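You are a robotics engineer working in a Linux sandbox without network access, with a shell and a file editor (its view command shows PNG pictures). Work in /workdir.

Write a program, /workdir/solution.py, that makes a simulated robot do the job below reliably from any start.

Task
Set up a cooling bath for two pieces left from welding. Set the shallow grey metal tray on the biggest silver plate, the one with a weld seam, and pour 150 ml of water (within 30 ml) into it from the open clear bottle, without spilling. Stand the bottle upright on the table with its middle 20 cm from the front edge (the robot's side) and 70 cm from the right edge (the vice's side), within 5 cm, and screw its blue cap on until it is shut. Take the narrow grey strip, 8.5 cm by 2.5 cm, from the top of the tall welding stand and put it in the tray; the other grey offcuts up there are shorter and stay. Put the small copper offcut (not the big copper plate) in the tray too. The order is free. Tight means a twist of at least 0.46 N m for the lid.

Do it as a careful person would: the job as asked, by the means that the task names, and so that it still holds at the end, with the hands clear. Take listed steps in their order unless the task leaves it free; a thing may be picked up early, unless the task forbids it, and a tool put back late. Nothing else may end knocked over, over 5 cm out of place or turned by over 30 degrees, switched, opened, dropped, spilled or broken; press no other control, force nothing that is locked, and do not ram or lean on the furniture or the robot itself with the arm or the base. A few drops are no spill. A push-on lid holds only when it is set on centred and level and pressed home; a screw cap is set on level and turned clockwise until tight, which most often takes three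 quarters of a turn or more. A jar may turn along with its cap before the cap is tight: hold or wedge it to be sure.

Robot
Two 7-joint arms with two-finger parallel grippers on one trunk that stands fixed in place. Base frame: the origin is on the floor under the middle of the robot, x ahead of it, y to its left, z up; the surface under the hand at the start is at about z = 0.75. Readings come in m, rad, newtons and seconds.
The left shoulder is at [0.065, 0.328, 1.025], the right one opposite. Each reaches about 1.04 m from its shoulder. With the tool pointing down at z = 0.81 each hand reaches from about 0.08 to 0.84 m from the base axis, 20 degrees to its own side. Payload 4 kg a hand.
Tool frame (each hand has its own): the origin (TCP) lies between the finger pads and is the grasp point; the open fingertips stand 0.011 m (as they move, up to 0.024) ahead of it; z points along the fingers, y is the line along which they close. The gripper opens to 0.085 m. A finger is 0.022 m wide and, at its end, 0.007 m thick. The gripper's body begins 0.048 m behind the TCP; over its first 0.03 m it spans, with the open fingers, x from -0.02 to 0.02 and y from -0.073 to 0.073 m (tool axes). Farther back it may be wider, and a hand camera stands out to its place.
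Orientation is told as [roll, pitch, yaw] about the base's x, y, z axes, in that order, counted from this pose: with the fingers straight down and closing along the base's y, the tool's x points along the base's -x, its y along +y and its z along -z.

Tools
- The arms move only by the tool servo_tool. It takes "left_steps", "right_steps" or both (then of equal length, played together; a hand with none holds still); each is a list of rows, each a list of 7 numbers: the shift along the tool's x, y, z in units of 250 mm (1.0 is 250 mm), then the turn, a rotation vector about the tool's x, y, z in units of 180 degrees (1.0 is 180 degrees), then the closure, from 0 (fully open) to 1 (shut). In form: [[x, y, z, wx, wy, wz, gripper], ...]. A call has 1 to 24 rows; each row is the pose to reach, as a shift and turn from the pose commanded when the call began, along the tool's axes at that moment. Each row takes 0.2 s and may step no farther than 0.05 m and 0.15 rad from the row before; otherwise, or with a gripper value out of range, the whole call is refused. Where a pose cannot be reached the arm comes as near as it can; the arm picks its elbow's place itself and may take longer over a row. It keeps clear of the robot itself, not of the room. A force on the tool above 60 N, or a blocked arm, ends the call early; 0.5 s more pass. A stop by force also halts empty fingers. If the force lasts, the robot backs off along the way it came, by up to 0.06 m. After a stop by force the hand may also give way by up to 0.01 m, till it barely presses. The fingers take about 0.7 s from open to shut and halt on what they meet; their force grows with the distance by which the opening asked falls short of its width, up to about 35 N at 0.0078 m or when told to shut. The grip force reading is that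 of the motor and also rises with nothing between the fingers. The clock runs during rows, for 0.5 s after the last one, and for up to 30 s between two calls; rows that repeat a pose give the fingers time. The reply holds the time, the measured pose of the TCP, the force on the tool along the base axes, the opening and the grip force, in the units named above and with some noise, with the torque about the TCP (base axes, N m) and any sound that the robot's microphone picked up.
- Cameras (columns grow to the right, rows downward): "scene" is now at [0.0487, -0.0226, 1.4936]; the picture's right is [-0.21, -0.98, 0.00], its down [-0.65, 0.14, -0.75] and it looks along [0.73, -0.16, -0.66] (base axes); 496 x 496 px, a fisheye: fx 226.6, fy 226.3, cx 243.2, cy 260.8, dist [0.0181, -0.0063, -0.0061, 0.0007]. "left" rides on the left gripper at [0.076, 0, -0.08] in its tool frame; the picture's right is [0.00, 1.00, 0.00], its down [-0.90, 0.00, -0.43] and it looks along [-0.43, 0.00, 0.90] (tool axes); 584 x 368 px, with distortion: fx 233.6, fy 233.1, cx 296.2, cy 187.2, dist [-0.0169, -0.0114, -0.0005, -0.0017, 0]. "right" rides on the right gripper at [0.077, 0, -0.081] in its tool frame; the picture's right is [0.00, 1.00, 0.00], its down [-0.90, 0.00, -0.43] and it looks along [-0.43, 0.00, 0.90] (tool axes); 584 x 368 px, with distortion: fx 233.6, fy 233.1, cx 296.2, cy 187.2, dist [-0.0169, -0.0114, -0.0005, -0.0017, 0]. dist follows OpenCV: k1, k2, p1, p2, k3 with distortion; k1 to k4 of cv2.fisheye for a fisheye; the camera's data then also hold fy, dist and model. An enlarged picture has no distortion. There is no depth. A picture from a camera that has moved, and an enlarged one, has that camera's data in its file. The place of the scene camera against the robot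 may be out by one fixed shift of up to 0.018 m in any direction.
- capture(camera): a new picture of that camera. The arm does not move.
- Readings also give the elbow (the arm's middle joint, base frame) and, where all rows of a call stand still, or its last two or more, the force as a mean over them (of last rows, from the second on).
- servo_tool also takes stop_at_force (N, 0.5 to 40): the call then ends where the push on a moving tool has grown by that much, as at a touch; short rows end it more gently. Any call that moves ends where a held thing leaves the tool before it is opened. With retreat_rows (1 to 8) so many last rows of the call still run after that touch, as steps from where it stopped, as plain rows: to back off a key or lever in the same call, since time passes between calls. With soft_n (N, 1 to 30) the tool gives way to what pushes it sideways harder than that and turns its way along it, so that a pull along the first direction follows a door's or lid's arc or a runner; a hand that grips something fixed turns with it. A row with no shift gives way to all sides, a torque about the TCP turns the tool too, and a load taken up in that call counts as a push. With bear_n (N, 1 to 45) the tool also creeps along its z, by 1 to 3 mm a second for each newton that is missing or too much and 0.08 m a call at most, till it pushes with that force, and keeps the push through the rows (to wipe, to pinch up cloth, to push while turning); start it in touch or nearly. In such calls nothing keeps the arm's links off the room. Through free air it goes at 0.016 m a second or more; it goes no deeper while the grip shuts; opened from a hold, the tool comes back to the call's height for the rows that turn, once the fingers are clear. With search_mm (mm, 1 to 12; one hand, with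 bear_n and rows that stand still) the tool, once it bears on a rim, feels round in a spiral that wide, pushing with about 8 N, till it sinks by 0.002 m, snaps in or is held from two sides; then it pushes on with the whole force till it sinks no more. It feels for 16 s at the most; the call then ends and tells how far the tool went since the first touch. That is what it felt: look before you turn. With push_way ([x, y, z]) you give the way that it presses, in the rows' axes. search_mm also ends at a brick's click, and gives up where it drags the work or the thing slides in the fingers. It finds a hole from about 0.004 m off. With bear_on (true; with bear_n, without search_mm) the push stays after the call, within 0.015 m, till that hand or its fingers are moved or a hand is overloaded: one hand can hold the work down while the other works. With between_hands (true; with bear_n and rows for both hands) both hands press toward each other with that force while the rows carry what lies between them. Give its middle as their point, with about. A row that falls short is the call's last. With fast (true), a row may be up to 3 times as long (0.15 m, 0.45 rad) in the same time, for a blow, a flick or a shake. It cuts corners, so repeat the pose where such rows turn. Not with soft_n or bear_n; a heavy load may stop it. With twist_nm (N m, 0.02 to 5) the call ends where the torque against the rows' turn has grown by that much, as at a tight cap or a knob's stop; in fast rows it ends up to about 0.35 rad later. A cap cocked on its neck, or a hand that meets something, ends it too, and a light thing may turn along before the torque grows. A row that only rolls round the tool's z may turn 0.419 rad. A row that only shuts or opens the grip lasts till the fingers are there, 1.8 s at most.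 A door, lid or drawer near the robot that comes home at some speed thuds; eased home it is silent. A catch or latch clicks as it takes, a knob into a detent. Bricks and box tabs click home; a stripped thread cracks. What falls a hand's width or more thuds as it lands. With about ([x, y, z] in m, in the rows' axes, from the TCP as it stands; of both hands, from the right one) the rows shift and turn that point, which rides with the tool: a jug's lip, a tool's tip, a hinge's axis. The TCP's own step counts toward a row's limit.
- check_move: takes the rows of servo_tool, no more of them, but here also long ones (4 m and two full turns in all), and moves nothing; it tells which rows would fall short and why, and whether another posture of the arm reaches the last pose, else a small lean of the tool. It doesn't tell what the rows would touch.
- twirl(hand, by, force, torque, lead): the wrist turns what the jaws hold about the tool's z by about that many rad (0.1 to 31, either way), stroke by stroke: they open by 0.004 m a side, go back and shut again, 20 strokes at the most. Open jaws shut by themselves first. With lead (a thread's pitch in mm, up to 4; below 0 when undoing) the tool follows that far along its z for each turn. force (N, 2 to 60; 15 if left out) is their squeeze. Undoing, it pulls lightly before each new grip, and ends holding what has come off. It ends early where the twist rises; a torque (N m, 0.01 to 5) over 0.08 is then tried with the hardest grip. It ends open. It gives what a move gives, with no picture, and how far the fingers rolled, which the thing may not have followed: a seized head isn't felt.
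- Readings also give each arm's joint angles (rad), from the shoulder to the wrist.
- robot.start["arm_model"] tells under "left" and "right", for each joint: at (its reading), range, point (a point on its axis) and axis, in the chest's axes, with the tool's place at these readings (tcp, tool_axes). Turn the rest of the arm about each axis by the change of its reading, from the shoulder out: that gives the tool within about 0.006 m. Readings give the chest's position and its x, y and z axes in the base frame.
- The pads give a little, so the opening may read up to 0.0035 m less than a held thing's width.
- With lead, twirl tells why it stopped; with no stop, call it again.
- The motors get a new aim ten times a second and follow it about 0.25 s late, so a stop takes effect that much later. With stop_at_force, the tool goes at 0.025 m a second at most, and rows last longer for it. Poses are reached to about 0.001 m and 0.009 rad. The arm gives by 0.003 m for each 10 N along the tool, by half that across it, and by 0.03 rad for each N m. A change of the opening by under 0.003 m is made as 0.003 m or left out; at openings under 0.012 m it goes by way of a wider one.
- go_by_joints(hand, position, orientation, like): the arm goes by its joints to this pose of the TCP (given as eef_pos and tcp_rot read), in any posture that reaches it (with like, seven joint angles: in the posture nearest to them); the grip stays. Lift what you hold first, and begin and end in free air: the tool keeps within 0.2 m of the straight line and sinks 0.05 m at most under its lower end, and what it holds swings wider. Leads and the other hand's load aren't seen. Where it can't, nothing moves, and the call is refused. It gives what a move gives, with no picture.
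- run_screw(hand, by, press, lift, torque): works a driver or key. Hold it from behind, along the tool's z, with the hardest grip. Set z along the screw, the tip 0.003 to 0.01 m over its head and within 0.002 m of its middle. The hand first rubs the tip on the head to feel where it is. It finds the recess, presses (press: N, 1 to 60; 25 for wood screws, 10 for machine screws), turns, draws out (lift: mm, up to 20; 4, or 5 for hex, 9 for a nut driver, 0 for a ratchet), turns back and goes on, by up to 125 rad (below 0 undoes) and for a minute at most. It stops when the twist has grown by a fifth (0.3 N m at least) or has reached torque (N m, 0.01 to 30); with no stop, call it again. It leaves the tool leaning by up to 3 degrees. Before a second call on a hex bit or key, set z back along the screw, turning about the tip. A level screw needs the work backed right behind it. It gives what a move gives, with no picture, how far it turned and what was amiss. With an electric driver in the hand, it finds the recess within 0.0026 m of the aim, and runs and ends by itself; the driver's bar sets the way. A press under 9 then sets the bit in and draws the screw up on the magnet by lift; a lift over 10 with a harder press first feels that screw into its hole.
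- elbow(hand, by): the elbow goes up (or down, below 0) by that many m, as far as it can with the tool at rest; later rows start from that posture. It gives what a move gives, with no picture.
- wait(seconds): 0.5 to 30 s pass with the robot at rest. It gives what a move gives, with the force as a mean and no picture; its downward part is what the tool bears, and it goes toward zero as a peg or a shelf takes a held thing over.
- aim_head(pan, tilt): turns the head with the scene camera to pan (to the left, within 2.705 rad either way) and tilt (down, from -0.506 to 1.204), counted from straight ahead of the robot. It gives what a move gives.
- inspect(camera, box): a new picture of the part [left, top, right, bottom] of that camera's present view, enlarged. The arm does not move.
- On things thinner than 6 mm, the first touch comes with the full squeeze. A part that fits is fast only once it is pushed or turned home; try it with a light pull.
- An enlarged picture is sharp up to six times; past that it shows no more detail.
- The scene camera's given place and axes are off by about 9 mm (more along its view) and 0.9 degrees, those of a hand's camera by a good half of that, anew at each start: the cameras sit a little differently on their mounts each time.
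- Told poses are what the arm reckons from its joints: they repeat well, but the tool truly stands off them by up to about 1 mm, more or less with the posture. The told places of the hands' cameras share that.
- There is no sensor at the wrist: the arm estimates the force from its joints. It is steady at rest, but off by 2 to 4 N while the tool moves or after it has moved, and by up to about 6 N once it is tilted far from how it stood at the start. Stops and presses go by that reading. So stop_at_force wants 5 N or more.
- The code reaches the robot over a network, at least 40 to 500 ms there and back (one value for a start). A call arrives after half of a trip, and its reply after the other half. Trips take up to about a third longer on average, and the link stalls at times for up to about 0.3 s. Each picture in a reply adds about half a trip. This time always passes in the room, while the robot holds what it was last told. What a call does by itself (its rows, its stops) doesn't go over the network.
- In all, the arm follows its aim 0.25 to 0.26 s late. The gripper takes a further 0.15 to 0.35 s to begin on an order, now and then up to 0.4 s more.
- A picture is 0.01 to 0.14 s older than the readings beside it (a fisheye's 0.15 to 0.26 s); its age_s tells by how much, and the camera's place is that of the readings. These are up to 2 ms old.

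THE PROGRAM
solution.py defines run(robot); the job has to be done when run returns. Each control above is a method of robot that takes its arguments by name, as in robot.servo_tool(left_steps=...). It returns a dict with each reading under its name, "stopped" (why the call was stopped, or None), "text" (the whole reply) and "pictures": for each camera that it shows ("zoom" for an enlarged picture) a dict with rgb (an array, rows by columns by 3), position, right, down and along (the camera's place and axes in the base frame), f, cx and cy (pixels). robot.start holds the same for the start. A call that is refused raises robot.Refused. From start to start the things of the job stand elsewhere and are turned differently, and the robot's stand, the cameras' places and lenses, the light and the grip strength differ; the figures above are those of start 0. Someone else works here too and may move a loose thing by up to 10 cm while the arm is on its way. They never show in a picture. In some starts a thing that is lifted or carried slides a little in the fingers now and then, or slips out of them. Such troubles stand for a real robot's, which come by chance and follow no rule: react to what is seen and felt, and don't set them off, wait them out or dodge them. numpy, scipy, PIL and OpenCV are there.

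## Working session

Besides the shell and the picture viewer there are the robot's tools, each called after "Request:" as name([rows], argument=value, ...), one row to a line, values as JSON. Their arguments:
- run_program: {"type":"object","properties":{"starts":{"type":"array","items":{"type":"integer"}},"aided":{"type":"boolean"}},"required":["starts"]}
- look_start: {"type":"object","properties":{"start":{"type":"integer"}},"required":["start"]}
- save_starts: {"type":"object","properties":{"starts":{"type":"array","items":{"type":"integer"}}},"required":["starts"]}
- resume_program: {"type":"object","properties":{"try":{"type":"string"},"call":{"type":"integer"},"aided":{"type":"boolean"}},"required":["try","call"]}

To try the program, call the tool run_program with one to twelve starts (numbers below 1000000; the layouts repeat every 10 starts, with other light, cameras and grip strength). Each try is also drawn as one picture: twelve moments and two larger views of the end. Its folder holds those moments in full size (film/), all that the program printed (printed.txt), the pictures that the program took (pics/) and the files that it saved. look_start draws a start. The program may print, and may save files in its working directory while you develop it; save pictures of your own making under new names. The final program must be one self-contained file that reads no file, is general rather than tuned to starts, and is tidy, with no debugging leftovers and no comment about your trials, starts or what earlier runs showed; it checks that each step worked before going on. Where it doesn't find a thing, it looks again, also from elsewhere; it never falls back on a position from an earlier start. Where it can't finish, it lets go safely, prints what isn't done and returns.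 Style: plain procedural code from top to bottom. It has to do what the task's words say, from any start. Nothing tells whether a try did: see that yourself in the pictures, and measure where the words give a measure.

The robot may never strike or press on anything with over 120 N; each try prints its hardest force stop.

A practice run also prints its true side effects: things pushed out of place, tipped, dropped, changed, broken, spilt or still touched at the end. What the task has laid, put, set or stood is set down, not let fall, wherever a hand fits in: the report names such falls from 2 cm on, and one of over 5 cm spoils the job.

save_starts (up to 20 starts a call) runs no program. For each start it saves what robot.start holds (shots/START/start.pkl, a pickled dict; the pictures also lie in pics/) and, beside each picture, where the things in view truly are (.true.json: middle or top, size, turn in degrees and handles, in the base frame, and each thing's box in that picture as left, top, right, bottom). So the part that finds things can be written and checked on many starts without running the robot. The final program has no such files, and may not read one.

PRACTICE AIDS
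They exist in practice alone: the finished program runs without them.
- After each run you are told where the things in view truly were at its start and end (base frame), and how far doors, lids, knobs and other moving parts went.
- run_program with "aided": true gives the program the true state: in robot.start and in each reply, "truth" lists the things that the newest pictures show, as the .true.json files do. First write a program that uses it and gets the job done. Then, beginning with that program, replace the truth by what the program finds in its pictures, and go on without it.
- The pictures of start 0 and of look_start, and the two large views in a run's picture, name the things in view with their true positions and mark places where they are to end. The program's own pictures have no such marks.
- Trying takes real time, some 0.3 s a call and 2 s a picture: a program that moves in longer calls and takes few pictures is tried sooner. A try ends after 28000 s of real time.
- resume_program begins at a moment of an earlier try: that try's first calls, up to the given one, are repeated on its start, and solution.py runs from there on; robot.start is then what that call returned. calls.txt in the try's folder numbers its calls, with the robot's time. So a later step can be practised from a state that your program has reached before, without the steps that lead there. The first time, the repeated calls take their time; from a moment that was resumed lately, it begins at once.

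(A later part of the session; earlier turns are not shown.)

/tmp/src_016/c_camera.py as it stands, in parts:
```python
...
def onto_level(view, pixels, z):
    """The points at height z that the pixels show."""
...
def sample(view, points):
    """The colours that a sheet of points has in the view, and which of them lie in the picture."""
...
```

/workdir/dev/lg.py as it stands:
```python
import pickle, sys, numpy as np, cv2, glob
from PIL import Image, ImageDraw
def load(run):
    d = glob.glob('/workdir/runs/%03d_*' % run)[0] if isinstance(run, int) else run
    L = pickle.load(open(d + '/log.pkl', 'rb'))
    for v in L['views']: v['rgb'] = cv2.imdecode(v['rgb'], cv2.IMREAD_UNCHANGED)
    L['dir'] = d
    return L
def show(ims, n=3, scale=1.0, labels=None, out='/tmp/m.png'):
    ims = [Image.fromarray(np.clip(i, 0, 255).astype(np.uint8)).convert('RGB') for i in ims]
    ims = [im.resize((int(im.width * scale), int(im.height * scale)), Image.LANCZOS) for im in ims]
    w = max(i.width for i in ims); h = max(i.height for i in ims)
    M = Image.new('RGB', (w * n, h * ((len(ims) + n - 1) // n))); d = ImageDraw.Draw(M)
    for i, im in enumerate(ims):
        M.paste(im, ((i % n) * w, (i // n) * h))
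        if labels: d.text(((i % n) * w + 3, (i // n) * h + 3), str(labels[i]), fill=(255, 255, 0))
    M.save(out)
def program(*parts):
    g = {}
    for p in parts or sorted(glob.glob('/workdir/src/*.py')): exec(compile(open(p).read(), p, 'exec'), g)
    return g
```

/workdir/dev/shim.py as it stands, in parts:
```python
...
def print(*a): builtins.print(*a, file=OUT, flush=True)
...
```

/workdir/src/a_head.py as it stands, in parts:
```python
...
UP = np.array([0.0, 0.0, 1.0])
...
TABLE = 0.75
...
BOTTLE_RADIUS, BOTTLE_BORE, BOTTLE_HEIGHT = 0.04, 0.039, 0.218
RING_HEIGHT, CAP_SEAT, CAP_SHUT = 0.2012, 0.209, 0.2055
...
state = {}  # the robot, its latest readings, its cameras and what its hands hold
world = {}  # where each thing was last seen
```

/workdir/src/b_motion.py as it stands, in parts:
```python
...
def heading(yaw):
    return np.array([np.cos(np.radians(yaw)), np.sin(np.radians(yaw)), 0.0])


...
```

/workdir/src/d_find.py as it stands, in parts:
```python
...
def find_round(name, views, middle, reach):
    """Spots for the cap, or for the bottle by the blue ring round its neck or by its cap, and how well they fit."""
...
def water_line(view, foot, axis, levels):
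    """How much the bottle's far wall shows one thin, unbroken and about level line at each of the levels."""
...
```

Request:
run_program(starts=[100,211,322,433,544,655,766,877,988,1099])

```text
start 100: the program ran to its end; ended at 521 s after 238 calls; force stops 0; side effects: none; picture: runs/025_start100/film.png
truly, at the start (base frame, m): sample tray middle [0.374, 0.015, 0.765], turned -153.0 degrees; welded sample plate middle [0.542, -0.24, 0.753], turned -111.0 degrees; water bottle middle [0.356, -0.188, 0.859], turned 102.0 degrees; welding table middle [0.947, -0.126, 0.375], turned -90.0 degrees; run-off strip middle [0.622, 0.297, 1.161], turned -90.0 degrees; copper offcut middle [0.233, -0.048, 0.752], turned -21.0 degrees; stainless shim middle [0.617, 0.375, 1.161], turned -76.0 degrees; air valve middle [0.44, 0.441, 0.814], turned to 0.0 degrees (shut 0.0, open 90.0); steel offcut middle [0.715, 0.307, 1.162], turned -86.0 degrees; lid middle [0.42, -0.32, 0.758], turned -90.0 degrees; jig lever middle [0.33, 0.551, 0.819], turned to 0.0 degrees (shut 0.0, open 90.0); steel offcut middle [0.775, 0.314, 1.161], turned -88.0 degrees; scouring pad middle [0.56, -0.39, 0.761]
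truly, at the end (base frame, m): sample tray middle [0.542, -0.239, 0.771], turned -111.0 degrees; welded sample plate middle [0.542, -0.24, 0.753], turned -111.0 degrees; water bottle middle [0.401, -0.2, 0.859], turned 99.0 degrees; welding table middle [0.947, -0.126, 0.375], turned -90.0 degrees; stainless shim middle [0.617, 0.375, 1.161], turned -76.0 degrees; lid middle [0.401, -0.2, 0.964], turned -53.0 degrees; air valve middle [0.44, 0.441, 0.814], turned to 0.0 degrees (shut 0.0, open 90.0); jig lever middle [0.33, 0.551, 0.819], turned to 0.0 degrees (shut 0.0, open 90.0); steel offcut middle [0.715, 0.307, 1.162], turned -86.0 degrees; marker pen middle [0.54, -0.57, 0.759], turned -75.0 degrees; scouring pad middle [0.56, -0.39, 0.761]; steel offcut middle [0.775, 0.314, 1.161], turned -88.0 degrees; steel block middle [0.66, -0.39, 0.775], turned -85.0 degrees
truly, parts that move: air valve turns from 0 (shut) to 90 (open) degrees: 0 at the start, 0 to 0 on the way, 0 at the end; jig lever turns from 0 (shut) to 90 (open) degrees: 0 at the start, 0 to 0 on the way, 0 at the end; vice screw handle turns from 0 (shut) to 2448 (open) degrees: 0 at the start, 0 to 0 on the way, 0 at the end; vice jaw slides from 0 (shut) to 34 (open) mm: 0 at the start, 0 to 0 on the way, 0 at the end

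start 211: the program ran to its end; ended at 440 s after 214 calls; force stops 0; side effects: none; picture: runs/025_start211/film.png
truly, at the start (base frame, m): sample tray middle [0.331, 0.083, 0.765], turned 64.0 degrees; welded sample plate middle [0.695, -0.24, 0.753], turned 89.0 degrees; water bottle middle [0.39, -0.207, 0.859], turned -127.0 degrees; welding table middle [0.997, -0.126, 0.375], turned -90.0 degrees; run-off strip middle [0.672, 0.297, 1.161], turned -90.0 degrees; copper offcut middle [0.282, -0.067, 0.752], turned -12.0 degrees; stainless shim middle [0.667, 0.375, 1.161], turned -76.0 degrees; air valve middle [0.49, 0.441, 0.814], turned to 0.0 degrees (shut 0.0, open 90.0); jig lever middle [0.38, 0.551, 0.819], turned to 0.0 degrees (shut 0.0, open 90.0); lid middle [0.47, -0.32, 0.758], turned -90.0 degrees; steel offcut middle [0.765, 0.307, 1.162], turned -86.0 degrees; scouring pad middle [0.61, -0.39, 0.761]
truly, at the end (base frame, m): sample tray middle [0.696, -0.241, 0.771], turned 89.0 degrees; welded sample plate middle [0.695, -0.24, 0.753], turned 89.0 degrees; water bottle middle [0.452, -0.201, 0.859], turned -126.0 degrees; welding table middle [0.997, -0.126, 0.375], turned -90.0 degrees; stainless shim middle [0.667, 0.375, 1.161], turned -76.0 degrees; lid middle [0.452, -0.201, 0.963], turned 50.0 degrees; air valve middle [0.49, 0.441, 0.814], turned to 0.0 degrees (shut 0.0, open 90.0); jig lever middle [0.38, 0.551, 0.819], turned to 0.0 degrees (shut 0.0, open 90.0); marker pen middle [0.59, -0.57, 0.759], turned -75.0 degrees; steel offcut middle [0.765, 0.307, 1.162], turned -86.0 degrees; scouring pad middle [0.61, -0.39, 0.761]
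truly, parts that move: air valve turns from 0 (shut) to 90 (open) degrees: 0 at the start, 0 to 0 on the way, 0 at the end; jig lever turns from 0 (shut) to 90 (open) degrees: 0 at the start, 0 to 0 on the way, 0 at the end; vice screw handle turns from 0 (shut) to 2448 (open) degrees: 0 at the start, 0 to 0 on the way, 0 at the end; vice jaw slides from 0 (shut) to 34 (open) mm: 0 at the start, 0 to 0 on the way, 0 at the end

start 322: the program ran to its end; ended at 525 s after 224 calls; force stops 0; side effects: none; picture: runs/025_start322/film.png
truly, at the start (base frame, m): sample tray middle [0.373, 0.271, 0.765], turned 2.0 degrees; welded sample plate middle [0.564, -0.179, 0.753], turned -3.0 degrees; water bottle middle [0.344, 0.033, 0.859], turned 4.0 degrees; welding table middle [0.947, -0.076, 0.375], turned -90.0 degrees; run-off strip middle [0.622, 0.347, 1.161], turned -90.0 degrees; copper offcut middle [0.319, -0.071, 0.752], turned -34.0 degrees; stainless shim middle [0.617, 0.425, 1.161], turned -76.0 degrees; steel offcut middle [0.715, 0.357, 1.162], turned -86.0 degrees; air valve middle [0.44, 0.491, 0.814], turned to 0.0 degrees (shut 0.0, open 90.0); lid middle [0.42, -0.27, 0.758], turned -90.0 degrees; steel offcut middle [0.775, 0.364, 1.161], turned -88.0 degrees; jig lever middle [0.33, 0.601, 0.819], turned to 0.0 degrees (shut 0.0, open 90.0); scouring pad middle [0.56, -0.34, 0.761]; marker pen middle [0.54, -0.52, 0.759], turned -75.0 degrees
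truly, at the end (base frame, m): sample tray middle [0.565, -0.176, 0.771], turned -2.0 degrees; welded sample plate middle [0.564, -0.179, 0.753], turned -3.0 degrees; water bottle middle [0.399, -0.149, 0.859], turned 11.0 degrees; welding table middle [0.947, -0.076, 0.375], turned -90.0 degrees; stainless shim middle [0.617, 0.425, 1.161], turned -76.0 degrees; air valve middle [0.44, 0.491, 0.814], turned to 0.0 degrees (shut 0.0, open 90.0); steel offcut middle [0.715, 0.357, 1.162], turned -86.0 degrees; lid middle [0.399, -0.149, 0.963], turned 51.0 degrees; marker pen middle [0.54, -0.52, 0.759], turned -75.0 degrees; jig lever middle [0.33, 0.601, 0.819], turned to 0.0 degrees (shut 0.0, open 90.0); scouring pad middle [0.56, -0.34, 0.761]; steel offcut middle [0.775, 0.364, 1.161], turned -88.0 degrees; vice screw handle middle [0.534, -0.779, 0.816], turned to 0.0 degrees (shut 0.0, open 2448.0); vice jaw middle [0.603, -0.76, 0.822], slid to 0.0 (shut 0.0, open 0.034)
truly, parts that move: air valve turns from 0 (shut) to 90 (open) degrees: 0 at the start, 0 to 0 on the way, 0 at the end; jig lever turns from 0 (shut) to 90 (open) degrees: 0 at the start, 0 to 0 on the way, 0 at the end; vice screw handle turns from 0 (shut) to 2448 (open) degrees: 0 at the start, 0 to 0 on the way, 0 at the end; vice jaw slides from 0 (shut) to 34 (open) mm: 0 at the start, 0 to 0 on the way, 0 at the end

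start 433: the program ran to its end; ended at 522 s after 234 calls; force stops 0; side effects: none; picture: runs/025_start433/film.png
truly, at the start (base frame, m): sample tray middle [0.284, 0.214, 0.765], turned -165.0 degrees; welded sample plate middle [0.649, -0.229, 0.753], turned 155.0 degrees; water bottle middle [0.408, -0.153, 0.859], turned 16.0 degrees; welding table middle [0.947, -0.176, 0.375], turned -90.0 degrees; run-off strip middle [0.622, 0.247, 1.161], turned -90.0 degrees; copper offcut middle [0.428, 0.072, 0.752], turned 59.0 degrees; stainless shim middle [0.617, 0.325, 1.161], turned -76.0 degrees; air valve middle [0.44, 0.391, 0.814], turned to 0.0 degrees (shut 0.0, open 90.0); steel offcut middle [0.715, 0.257, 1.162], turned -86.0 degrees; jig lever middle [0.33, 0.501, 0.819], turned to 0.0 degrees (shut 0.0, open 90.0); lid middle [0.42, -0.37, 0.758], turned -90.0 degrees; steel offcut middle [0.775, 0.264, 1.161], turned -88.0 degrees; scouring pad middle [0.56, -0.44, 0.761]
truly, at the end (base frame, m): sample tray middle [0.65, -0.227, 0.771], turned 154.0 degrees; welded sample plate middle [0.649, -0.229, 0.753], turned 155.0 degrees; water bottle middle [0.401, -0.244, 0.859], turned 11.0 degrees; welding table middle [0.947, -0.176, 0.375], turned -90.0 degrees; stainless shim middle [0.617, 0.325, 1.161], turned -76.0 degrees; lid middle [0.401, -0.244, 0.964], turned 52.0 degrees; air valve middle [0.44, 0.391, 0.814], turned to 0.0 degrees (shut 0.0, open 90.0); jig lever middle [0.33, 0.501, 0.819], turned to 0.0 degrees (shut 0.0, open 90.0); steel offcut middle [0.715, 0.257, 1.162], turned -86.0 degrees; scouring pad middle [0.56, -0.44, 0.761]; marker pen middle [0.54, -0.62, 0.759], turned -75.0 degrees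; steel block middle [0.66, -0.44, 0.775], turned -85.0 degrees; steel offcut middle [0.775, 0.264, 1.161], turned -88.0 degrees
truly, parts that move: air valve turns from 0 (shut) to 90 (open) degrees: 0 at the start, 0 to 0 on the way, 0 at the end; jig lever turns from 0 (shut) to 90 (open) degrees: 0 at the start, 0 to 0 on the way, 0 at the end; vice screw handle turns from 0 (shut) to 2448 (open) degrees: 0 at the start, 0 to 0 on the way, 0 at the end; vice jaw slides from 0 (shut) to 34 (open) mm: 0 at the start, 0 to 0 on the way, 0 at the end

start 544: the program ran to its end; ended at 518 s after 236 calls; force stops 0; side effects: none; picture: runs/025_start544/film.png
truly, at the start (base frame, m): sample tray middle [0.271, 0.131, 0.765], turned 52.0 degrees; welded sample plate middle [0.673, -0.181, 0.753], turned 100.0 degrees; water bottle middle [0.243, -0.073, 0.859], turned 21.0 degrees; welding table middle [0.947, -0.126, 0.375], turned -90.0 degrees; run-off strip middle [0.622, 0.297, 1.161], turned -90.0 degrees; copper offcut middle [0.357, -0.322, 0.752], turned 9.0 degrees; stainless shim middle [0.617, 0.375, 1.161], turned -76.0 degrees; air valve middle [0.44, 0.441, 0.814], turned to 0.0 degrees (shut 0.0, open 90.0); steel offcut middle [0.715, 0.307, 1.162], turned -86.0 degrees; lid middle [0.42, -0.32, 0.758], turned -90.0 degrees; jig lever middle [0.33, 0.551, 0.819], turned to 0.0 degrees (shut 0.0, open 90.0); steel offcut middle [0.775, 0.314, 1.161], turned -88.0 degrees; scouring pad middle [0.56, -0.39, 0.761]
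truly, at the end (base frame, m): sample tray middle [0.674, -0.179, 0.771], turned 100.0 degrees; welded sample plate middle [0.673, -0.181, 0.753], turned 100.0 degrees; water bottle middle [0.402, -0.202, 0.859], turned 40.0 degrees; welding table middle [0.947, -0.126, 0.375], turned -90.0 degrees; stainless shim middle [0.617, 0.375, 1.161], turned -76.0 degrees; lid middle [0.402, -0.202, 0.963], turned 52.0 degrees; air valve middle [0.44, 0.441, 0.814], turned to 0.0 degrees (shut 0.0, open 90.0); jig lever middle [0.33, 0.551, 0.819], turned to 0.0 degrees (shut 0.0, open 90.0); steel offcut middle [0.715, 0.307, 1.162], turned -86.0 degrees; marker pen middle [0.54, -0.57, 0.759], turned -75.0 degrees; scouring pad middle [0.56, -0.39, 0.761]; steel offcut middle [0.775, 0.314, 1.161], turned -88.0 degrees; steel block middle [0.66, -0.39, 0.775], turned -85.0 degrees
truly, parts that move: air valve turns from 0 (shut) to 90 (open) degrees: 0 at the start, 0 to 0 on the way, 0 at the end; jig lever turns from 0 (shut) to 90 (open) degrees: 0 at the start, 0 to 0 on the way, 0 at the end; vice screw handle turns from 0 (shut) to 2448 (open) degrees: 0 at the start, 0 to 0 on the way, 0 at the end; vice jaw slides from 0 (shut) to 34 (open) mm: 0 at the start, 0 to 0 on the way, 0 at the end; locating dowel slides from 0 (shut) to 12 (open) mm: 0 at the start, 0 to 0 on the way, 0 at the end

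start 655: the program ran to its end; ended at 489 s after 212 calls; force stops 0; side effects: none; picture: runs/025_start655/film.png
truly, at the start (base frame, m): sample tray middle [0.287, 0.083, 0.765], turned 152.0 degrees; welded sample plate middle [0.652, -0.192, 0.753], turned 84.0 degrees; water bottle middle [0.459, -0.098, 0.859], turned -99.0 degrees; welding table middle [0.947, -0.176, 0.375], turned -90.0 degrees; run-off strip middle [0.622, 0.247, 1.161], turned -90.0 degrees; copper offcut middle [0.231, -0.152, 0.752], turned 24.0 degrees; stainless shim middle [0.617, 0.325, 1.161], turned -76.0 degrees; air valve middle [0.44, 0.391, 0.814], turned to 0.0 degrees (shut 0.0, open 90.0); steel offcut middle [0.715, 0.257, 1.162], turned -86.0 degrees; jig lever middle [0.33, 0.501, 0.819], turned to 0.0 degrees (shut 0.0, open 90.0); lid middle [0.42, -0.37, 0.758], turned -90.0 degrees; steel offcut middle [0.775, 0.264, 1.161], turned -88.0 degrees; scouring pad middle [0.56, -0.44, 0.761]
truly, at the end (base frame, m): sample tray middle [0.652, -0.193, 0.771], turned 84.0 degrees; welded sample plate middle [0.652, -0.192, 0.753], turned 84.0 degrees; water bottle middle [0.401, -0.251, 0.859], turned -118.0 degrees; welding table middle [0.947, -0.176, 0.375], turned -90.0 degrees; stainless shim middle [0.617, 0.325, 1.161], turned -76.0 degrees; lid middle [0.401, -0.251, 0.964], turned 53.0 degrees; air valve middle [0.44, 0.391, 0.814], turned to 0.0 degrees (shut 0.0, open 90.0); jig lever middle [0.33, 0.501, 0.819], turned to 0.0 degrees (shut 0.0, open 90.0); steel offcut middle [0.715, 0.257, 1.162], turned -86.0 degrees; scouring pad middle [0.56, -0.44, 0.761]; marker pen middle [0.54, -0.62, 0.759], turned -75.0 degrees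; steel block middle [0.66, -0.44, 0.775], turned -85.0 degrees; steel offcut middle [0.775, 0.264, 1.161], turned -88.0 degrees
truly, parts that move: air valve turns from 0 (shut) to 90 (open) degrees: 0 at the start, 0 to 0 on the way, 0 at the end; jig lever turns from 0 (shut) to 90 (open) degrees: 0 at the start, 0 to 0 on the way, 0 at the end; vice screw handle turns from 0 (shut) to 2448 (open) degrees: 0 at the start, 0 to 0 on the way, 0 at the end; vice jaw slides from 0 (shut) to 34 (open) mm: 0 at the start, 0 to 0 on the way, 0 at the end

start 766: the program ran to its end; ended at 475 s after 229 calls; force stops 0; side effects: none; picture: runs/025_start766/film.png
truly, at the start (base frame, m): sample tray middle [0.425, 0.283, 0.765], turned 17.0 degrees; welded sample plate middle [0.651, -0.136, 0.753], turned 83.0 degrees; water bottle middle [0.452, -0.023, 0.859], turned 168.0 degrees; welding table middle [0.947, -0.076, 0.375], turned -90.0 degrees; run-off strip middle [0.622, 0.347, 1.161], turned -90.0 degrees; copper offcut middle [0.263, -0.108, 0.752], turned -178.0 degrees; stainless shim middle [0.617, 0.425, 1.161], turned -76.0 degrees; steel offcut middle [0.715, 0.357, 1.162], turned -86.0 degrees; air valve middle [0.44, 0.491, 0.814], turned to 0.0 degrees (shut 0.0, open 90.0); lid middle [0.42, -0.27, 0.758], turned -90.0 degrees; steel offcut middle [0.775, 0.364, 1.161], turned -88.0 degrees; jig lever middle [0.33, 0.601, 0.819], turned to 0.0 degrees (shut 0.0, open 90.0); scouring pad middle [0.56, -0.34, 0.761]; marker pen middle [0.54, -0.52, 0.759], turned -75.0 degrees
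truly, at the end (base frame, m): sample tray middle [0.653, -0.135, 0.771], turned -98.0 degrees; welded sample plate middle [0.651, -0.136, 0.753], turned 82.0 degrees; water bottle middle [0.401, -0.147, 0.859], turned 160.0 degrees; welding table middle [0.947, -0.076, 0.375], turned -90.0 degrees; stainless shim middle [0.617, 0.425, 1.161], turned -76.0 degrees; air valve middle [0.44, 0.491, 0.814], turned to 0.0 degrees (shut 0.0, open 90.0); steel offcut middle [0.715, 0.357, 1.162], turned -86.0 degrees; lid middle [0.401, -0.147, 0.964], turned 52.0 degrees; marker pen middle [0.54, -0.52, 0.759], turned -75.0 degrees; jig lever middle [0.33, 0.601, 0.819], turned to 0.0 degrees (shut 0.0, open 90.0); scouring pad middle [0.56, -0.34, 0.761]; steel offcut middle [0.775, 0.364, 1.161], turned -88.0 degrees; vice screw handle middle [0.534, -0.779, 0.816], turned to 0.0 degrees (shut 0.0, open 2448.0); vice jaw middle [0.603, -0.76, 0.822], slid to 0.0 (shut 0.0, open 0.034)
truly, parts that move: air valve turns from 0 (shut) to 90 (open) degrees: 0 at the start, 0 to 0 on the way, 0 at the end; jig lever turns from 0 (shut) to 90 (open) degrees: 0 at the start, 0 to 0 on the way, 0 at the end; vice screw handle turns from 0 (shut) to 2448 (open) degrees: 0 at the start, 0 to 0 on the way, 0 at the end; vice jaw slides from 0 (shut) to 34 (open) mm: 0 at the start, 0 to 0 on the way, 0 at the end; locating dowel slides from 0 (shut) to 12 (open) mm: 0 at the start, 0 to 0 on the way, 0 at the end

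start 877: the program ran to its end; ended at 489 s after 236 calls; force stops 0; side effects: none; picture: runs/025_start877/film.png
truly, at the start (base frame, m): sample tray middle [0.39, 0.253, 0.765], turned -31.0 degrees; welded sample plate middle [0.609, -0.144, 0.753], turned 29.0 degrees; water bottle middle [0.442, -0.023, 0.859], turned -8.0 degrees; welding table middle [0.997, -0.126, 0.375], turned -90.0 degrees; run-off strip middle [0.672, 0.297, 1.161], turned -90.0 degrees; copper offcut middle [0.276, -0.237, 0.752], turned -54.0 degrees; stainless shim middle [0.667, 0.375, 1.161], turned -76.0 degrees; air valve middle [0.49, 0.441, 0.814], turned to 0.0 degrees (shut 0.0, open 90.0); jig lever middle [0.38, 0.551, 0.819], turned to 0.0 degrees (shut 0.0, open 90.0); lid middle [0.47, -0.32, 0.758], turned -90.0 degrees; steel offcut middle [0.765, 0.307, 1.162], turned -86.0 degrees; scouring pad middle [0.61, -0.39, 0.761]
truly, at the end (base frame, m): sample tray middle [0.609, -0.144, 0.771], turned 29.0 degrees; welded sample plate middle [0.609, -0.144, 0.753], turned 29.0 degrees; water bottle middle [0.449, -0.201, 0.859], turned -28.0 degrees; welding table middle [0.997, -0.126, 0.375], turned -90.0 degrees; stainless shim middle [0.667, 0.375, 1.161], turned -76.0 degrees; lid middle [0.449, -0.201, 0.963], turned 53.0 degrees; air valve middle [0.49, 0.441, 0.814], turned to 0.0 degrees (shut 0.0, open 90.0); jig lever middle [0.38, 0.551, 0.819], turned to 0.0 degrees (shut 0.0, open 90.0); marker pen middle [0.59, -0.57, 0.759], turned -75.0 degrees; steel offcut middle [0.765, 0.307, 1.162], turned -86.0 degrees; scouring pad middle [0.61, -0.39, 0.761]
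truly, parts that move: air valve turns from 0 (shut) to 90 (open) degrees: 0 at the start, 0 to 0 on the way, 0 at the end; jig lever turns from 0 (shut) to 90 (open) degrees: 0 at the start, 0 to 0 on the way, 0 at the end; vice screw handle turns from 0 (shut) to 2448 (open) degrees: 0 at the start, 0 to 0 on the way, 0 at the end; vice jaw slides from 0 (shut) to 34 (open) mm: 0 at the start, 0 to 0 on the way, 0 at the end

start 988: the program ran to its end; ended at 520 s after 260 calls; force stops 0; side effects: none; picture: runs/025_start988/film.png
truly, at the start (base frame, m): sample tray middle [0.316, 0.179, 0.765], turned 126.0 degrees; welded sample plate middle [0.529, -0.193, 0.753], turned -89.0 degrees; water bottle middle [0.265, -0.069, 0.859], turned -24.0 degrees; welding table middle [0.947, -0.076, 0.375], turned -90.0 degrees; run-off strip middle [0.622, 0.347, 1.161], turned -90.0 degrees; copper offcut middle [0.227, -0.166, 0.752], turned -142.0 degrees; stainless shim middle [0.617, 0.425, 1.161], turned -76.0 degrees; steel offcut middle [0.715, 0.357, 1.162], turned -86.0 degrees; air valve middle [0.44, 0.491, 0.814], turned to 0.0 degrees (shut 0.0, open 90.0); lid middle [0.42, -0.27, 0.758], turned -90.0 degrees; steel offcut middle [0.775, 0.364, 1.161], turned -88.0 degrees; jig lever middle [0.33, 0.601, 0.819], turned to 0.0 degrees (shut 0.0, open 90.0); scouring pad middle [0.56, -0.34, 0.761]; marker pen middle [0.54, -0.52, 0.759], turned -75.0 degrees
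truly, at the end (base frame, m): sample tray middle [0.528, -0.192, 0.771], turned 91.0 degrees; welded sample plate middle [0.529, -0.193, 0.753], turned -89.0 degrees; water bottle middle [0.398, -0.151, 0.859], turned -17.0 degrees; welding table middle [0.947, -0.076, 0.375], turned -90.0 degrees; stainless shim middle [0.617, 0.425, 1.161], turned -76.0 degrees; air valve middle [0.44, 0.491, 0.814], turned to 0.0 degrees (shut 0.0, open 90.0); steel offcut middle [0.715, 0.357, 1.162], turned -86.0 degrees; lid middle [0.398, -0.151, 0.964], turned -54.0 degrees; marker pen middle [0.54, -0.52, 0.759], turned -75.0 degrees; jig lever middle [0.33, 0.601, 0.819], turned to 0.0 degrees (shut 0.0, open 90.0); scouring pad middle [0.56, -0.34, 0.761]; steel offcut middle [0.775, 0.364, 1.161], turned -88.0 degrees; vice screw handle middle [0.534, -0.779, 0.816], turned to 0.0 degrees (shut 0.0, open 2448.0); vice jaw middle [0.603, -0.76, 0.822], slid to 0.0 (shut 0.0, open 0.034)
truly, parts that move: air valve turns from 0 (shut) to 90 (open) degrees: 0 at the start, 0 to 0 on the way, 0 at the end; jig lever turns from 0 (shut) to 90 (open) degrees: 0 at the start, 0 to 0 on the way, 0 at the end; vice screw handle turns from 0 (shut) to 2448 (open) degrees: 0 at the start, 0 to 0 on the way, 0 at the end; vice jaw slides from 0 (shut) to 34 (open) mm: 0 at the start, 0 to 0 on the way, 0 at the end

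start 1099: the program ran to its end; ended at 448 s after 214 calls; force stops 0; side effects: none; picture: runs/025_start1099/film.png
truly, at the start (base frame, m): sample tray middle [0.34, 0.175, 0.765], turned 133.0 degrees; welded sample plate middle [0.663, -0.213, 0.753], turned -173.0 degrees; water bottle middle [0.452, -0.018, 0.859], turned -56.0 degrees; welding table middle [0.997, -0.126, 0.375], turned -90.0 degrees; run-off strip middle [0.672, 0.297, 1.161], turned -90.0 degrees; copper offcut middle [0.308, -0.143, 0.752], turned -90.0 degrees; stainless shim middle [0.667, 0.375, 1.161], turned -76.0 degrees; air valve middle [0.49, 0.441, 0.814], turned to 0.0 degrees (shut 0.0, open 90.0); jig lever middle [0.38, 0.551, 0.819], turned to 0.0 degrees (shut 0.0, open 90.0); lid middle [0.47, -0.32, 0.758], turned -90.0 degrees; steel offcut middle [0.765, 0.307, 1.162], turned -86.0 degrees; scouring pad middle [0.61, -0.39, 0.761]
truly, at the end (base frame, m): sample tray middle [0.664, -0.21, 0.771], turned 8.0 degrees; welded sample plate middle [0.663, -0.213, 0.753], turned -173.0 degrees; water bottle middle [0.451, -0.197, 0.859], turned -51.0 degrees; welding table middle [0.997, -0.126, 0.375], turned -90.0 degrees; stainless shim middle [0.667, 0.375, 1.161], turned -76.0 degrees; lid middle [0.451, -0.197, 0.963], turned 51.0 degrees; air valve middle [0.49, 0.441, 0.814], turned to 0.0 degrees (shut 0.0, open 90.0); jig lever middle [0.38, 0.551, 0.819], turned to 0.0 degrees (shut 0.0, open 90.0); marker pen middle [0.59, -0.57, 0.759], turned -75.0 degrees; steel offcut middle [0.765, 0.307, 1.162], turned -86.0 degrees; scouring pad middle [0.61, -0.39, 0.761]
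truly, parts that move: air valve turns from 0 (shut) to 90 (open) degrees: 0 at the start, 0 to 0 on the way, 0 at the end; jig lever turns from 0 (shut) to 90 (open) degrees: 0 at the start, 0 to 0 on the way, 0 at the end; vice screw handle turns from 0 (shut) to 2448 (open) degrees: 0 at the start, 0 to 0 on the way, 0 at the end; vice jaw slides from 0 (shut) to 34 (open) mm: 0 at the start, 0 to 0 on the way, 0 at the end
```

```bash
cd /workdir; for d in runs/025*; do echo $d $(wc -c < $d/printed.txt) $(ls $d/pics | wc -l); done; ls runs/025_start100 runs/025_start100/film; cat runs/025_start100/printed.txt; head -20 runs/025_start100/calls.txt; ls runs/025_start100/pics | tail -8
```

```text
runs/025_start100 0 186
runs/025_start1099 0 164
runs/025_start211 0 164
runs/025_start322 0 164
runs/025_start433 0 176
runs/025_start544 0 178
runs/025_start655 0 162
runs/025_start766 0 168
runs/025_start877 0 180
runs/025_start988 0 194
runs/025_start100:
calls.txt
film
film.png
pics
printed.txt
solution.py

runs/025_start100/film:
00_0s.png
01_28s.png
02_57s.png
03_108s.png
04_130s.png
05_163s.png
06_192s.png
07_241s.png
08_289s.png
09_344s.png
10_432s.png
11_521s.png
1 2.2 s servo_tool
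2 11.8 s go_by_joints
3 13.4 s servo_tool
4 15.4 s servo_tool
5 23.5 s go_by_joints
6 26.1 s servo_tool
7 27.6 s aim_head
8 27.9 s capture
9 28.3 s capture
10 28.8 s capture
11 29.2 s inspect
12 29.7 s inspect
13 31.8 s servo_tool
14 32.1 s capture
15 35.7 s servo_tool
16 36.0 s capture
17 41.5 s servo_tool
18 41.8 s capture
19 44.6 s servo_tool
20 47.9 s servo_tool
247_zoom.json
247_zoom.png
250_right.json
250_right.png
251_zoom.json
251_zoom.png
273_zoom.json
273_zoom.png
```

View /workdir/runs/025_start100/film.png

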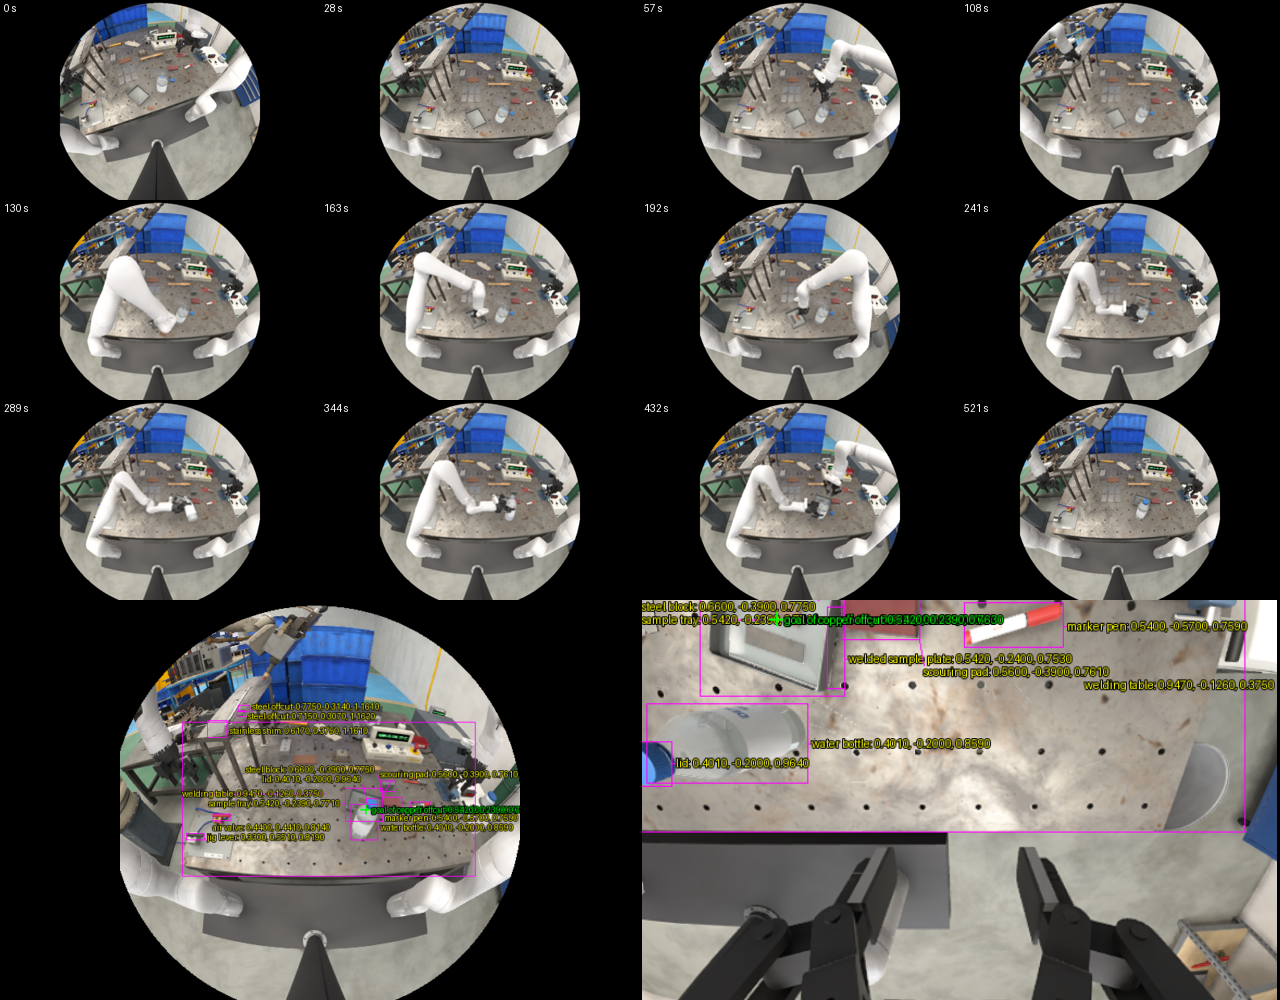

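```bash
cd /workdir; cat runs/025_start100/pics/273_zoom.json; echo; cat dev/vlevel.py | head -50; cat > dev/vend.py <<'EOF'
"""Montage of the end state of unaided runs: python dev/vend.py 'pattern'"""
import sys, json, glob, re; sys.path.insert(0,'/workdir/dev')
from vt import *
ims=[]; labs=[]
for d in sorted(glob.glob('/workdir/runs/'+sys.argv[1])):
    p=sorted(glob.glob(d+'/pics/*_zoom.png'))[-1]
    ims.append(np.array(Image.open(p).convert('RGB'))); labs.append(d.split('/')[-1]+' '+p.split('/')[-1])
show(ims,4,0.8,labs)
EOF
python dev/vend.py '025*'
```

```text
{"position": [0.0347, 0.0002, 1.4712], "right": [0.0017, -1.0, 0.0], "down": [-0.8126, -0.0014, -0.5828], "along": [0.5828, 0.001, -0.8126], "f": 1042.7, "cx": -77.5, "cy": 252.0, "age_s": 0.173}
import sys,re; sys.path.insert(0,'/workdir/dev')
from vt import *
levels=np.arange(0.03,0.128,0.0004)
for d in runs(*sys.argv[1:]):
    L=load(d); W={w['view']:w for w in L['water']}; first=None; out=[]
    for l in open(d+'/log.txt'):
        if l.startswith(('>> grip_anew','>> take_bottle')): first=None; out.append('\n  G')
        m=re.match(r'\s+neck \[(.*?)\]',l)
        if m:
            neck=np.array([float(x) for x in m[1].split()])/1000
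            if first is None: first=neck
        m=re.match(r'\s+line (\d+) (\S+)',l)
        if m:
            w=W[int(m[1])]; v=L['views'][w['view']]; state['mount fix']={'left':w['fix']}
            p,a=v['tool']['left']; a=a@tool_axes(np.array([0,0,0,0,GRIP_LEAN])).T
            ring=w['foot']+RING_HEIGHT*w['axis']
            r=water_line(v,w['foot']-a[:,0]*(neck[0]-first[0]),w['axis'],levels)
            out.append('%.1f/%.1f(%.0f)'%(float(m[2])*1000,levels[r.argmax()]*1000,(neck[0]-first[0])*1000))
        if l.startswith('>> tip_bottle [60'): out.append('| POUR |')
    print(d[14:],' '.join(out))
```

View /tmp/m.png

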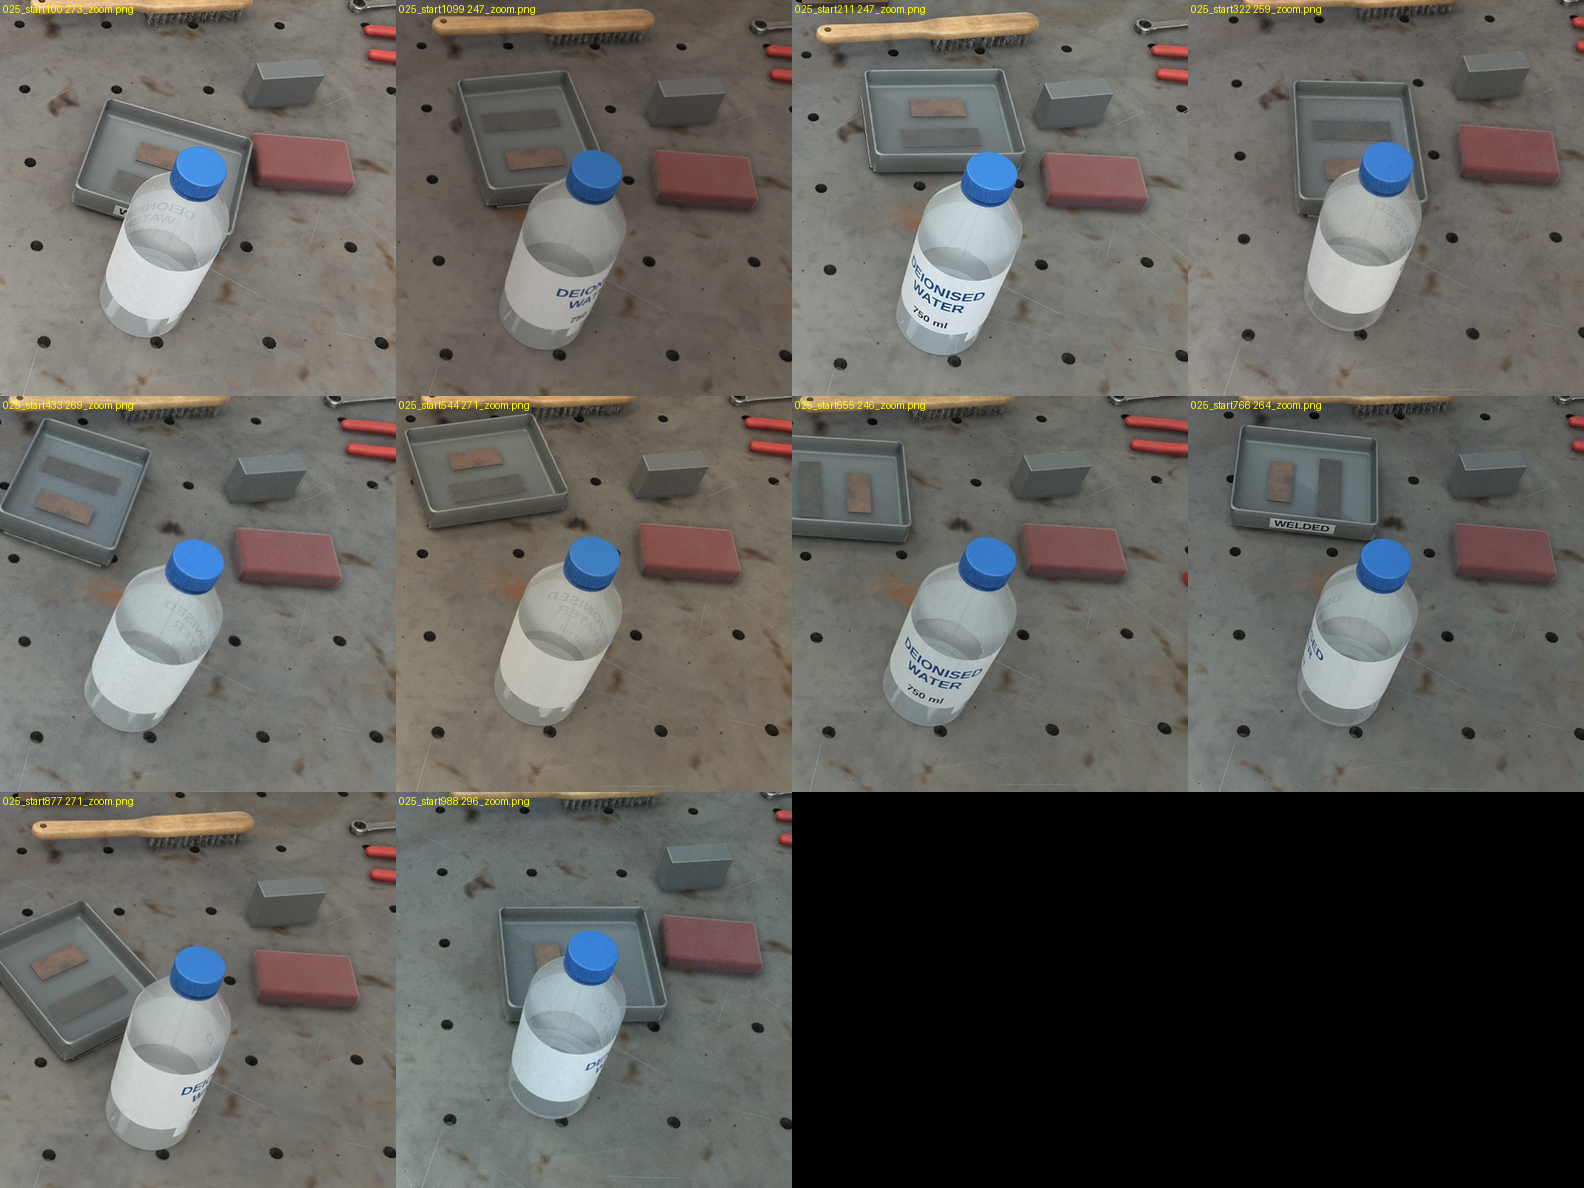

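```bash
cd /workdir; export OMP_NUM_THREADS=1; cat > dev/vml.py <<'EOF'
"""Measures the poured amount in unaided runs from the saved pictures: python dev/vml.py 'pattern'"""
import sys, json, glob, re; sys.path.insert(0,'/workdir/dev')
from vt import *
state['mount fix']={c:np.zeros(6) for c in ('left','right','scene')}
def pic(p):
    j=json.load(open(p[:-3]+'json')); v={k:j[k] for k in ('f','cx','cy','fy','dist','model') if k in j}
    v.update(rgb=np.array(Image.open(p).convert('RGB')),position=np.array(j['position']),camera='scene',robot=np.array([[9,9,9,.01]]),
             axes=Rotation.from_matrix(np.column_stack([j['right'],j['down'],j['along']])).as_matrix(),name=p.split('/')[-1][:3]); return v
levels=np.arange(0.025,0.14,0.0004)
def level(v,capped):
    state['capped']=capped; world.clear()
    c=onto_level(v,np.array(v['rgb'].shape[1::-1])/2.,TABLE+RING_HEIGHT)
    o=max(find_round('bottle',[v],np.r_[c[:2],TABLE,0],(0.08,0.08)),key=lambda o:o[1])
    foot=o[0][:3]; bearing=np.degrees(np.arctan2(*(foot-v['position'])[1::-1]))
    out=np.array([heading(bearing+a) for a in range(-40,41)])*BOTTLE_BORE
    im,_=sample(v,foot+levels[:,None,None]*UP+out)
    return water_line(v,foot,UP,levels),im,o[1]
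if __name__=='__main__':
  ims=[]; labs=[]
  for d in sorted(glob.glob('/workdir/runs/'+sys.argv[1])):
    zs=[pic(p) for p in sorted(glob.glob(d+'/pics/*_zoom.png'))]
    head=[v for v in zs if v['position'][2]>1.44 and abs(v['position'][1])<.05 and v['f']>900]
    res=[]
    for v,capped in ((head[0],False),(head[-1],True)):
        r,im,fit=level(v,capped); pk=[i for i in np.argsort(-r) if r[i]==r[max(i-5,0):i+6].max()][:3]
        res.append('%s fit %.2f '%(v['name'],fit)+' '.join('%.1f(%.2f)'%(levels[i]*1000,r[i]) for i in pk))
        im=np.clip((im-np.median(im))*4+128,0,255)[::-1].copy(); im[::-1][np.abs(levels*100-np.round(levels*100))<.02,:6]=(255,0,0)
        ims.append(im); labs.append(d.split('start')[-1]+('e' if capped else 's'))
    print(d.split('/')[-1],' | '.join(res))
  show(ims,10,2,labs)
EOF
python dev/vml.py '025*'
```

```text
025_start100 039 fit 0.00 25.0(0.24) 129.8(0.23) 113.8(0.23) | 273 fit 0.60 41.8(0.53) 137.0(0.52) 29.4(0.50)
025_start1099 094 fit -0.01 91.8(0.38) 84.6(0.28) 73.8(0.27) | 247 fit 0.62 68.2(0.57) 33.4(0.56) 132.6(0.55)
025_start211 094 fit 0.03 91.8(0.35) 95.0(0.33) 85.0(0.27) | 247 fit 0.61 65.8(0.63) 31.8(0.60) 132.6(0.55)
025_start322 095 fit 0.02 94.2(0.33) 138.2(0.28) 80.6(0.27) | 259 fit 0.56 31.0(0.43) 49.4(0.38) 130.6(0.37)
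025_start433 118 fit -0.00 98.6(0.23) 43.4(0.22) 84.6(0.22) | 269 fit 0.61 35.0(0.46) 62.2(0.43) 134.6(0.41)
025_start544 120 fit 0.00 49.4(0.24) 104.2(0.24) 131.0(0.23) | 271 fit 0.51 42.2(0.46) 132.2(0.41) 113.0(0.36)
025_start655 095 fit 0.73 107.8(0.50) 46.6(0.46) 132.2(0.43) | 246 fit 0.62 36.2(0.52) 72.6(0.51) 133.0(0.46)
025_start766 039 fit -0.00 83.0(0.51) 50.6(0.30) 46.2(0.30) | 264 fit 0.63 42.2(0.54) 79.8(0.53) 28.2(0.51)
025_start877 058 fit 0.00 138.2(0.22) 88.2(0.22) 103.0(0.22) | 271 fit 0.62 63.0(0.60) 29.4(0.58) 131.4(0.55)
025_start988 100 fit 0.61 104.6(0.49) 134.2(0.38) 48.6(0.31) | 296 fit 0.58 132.2(0.44) 71.4(0.43) 128.2(0.42)
```

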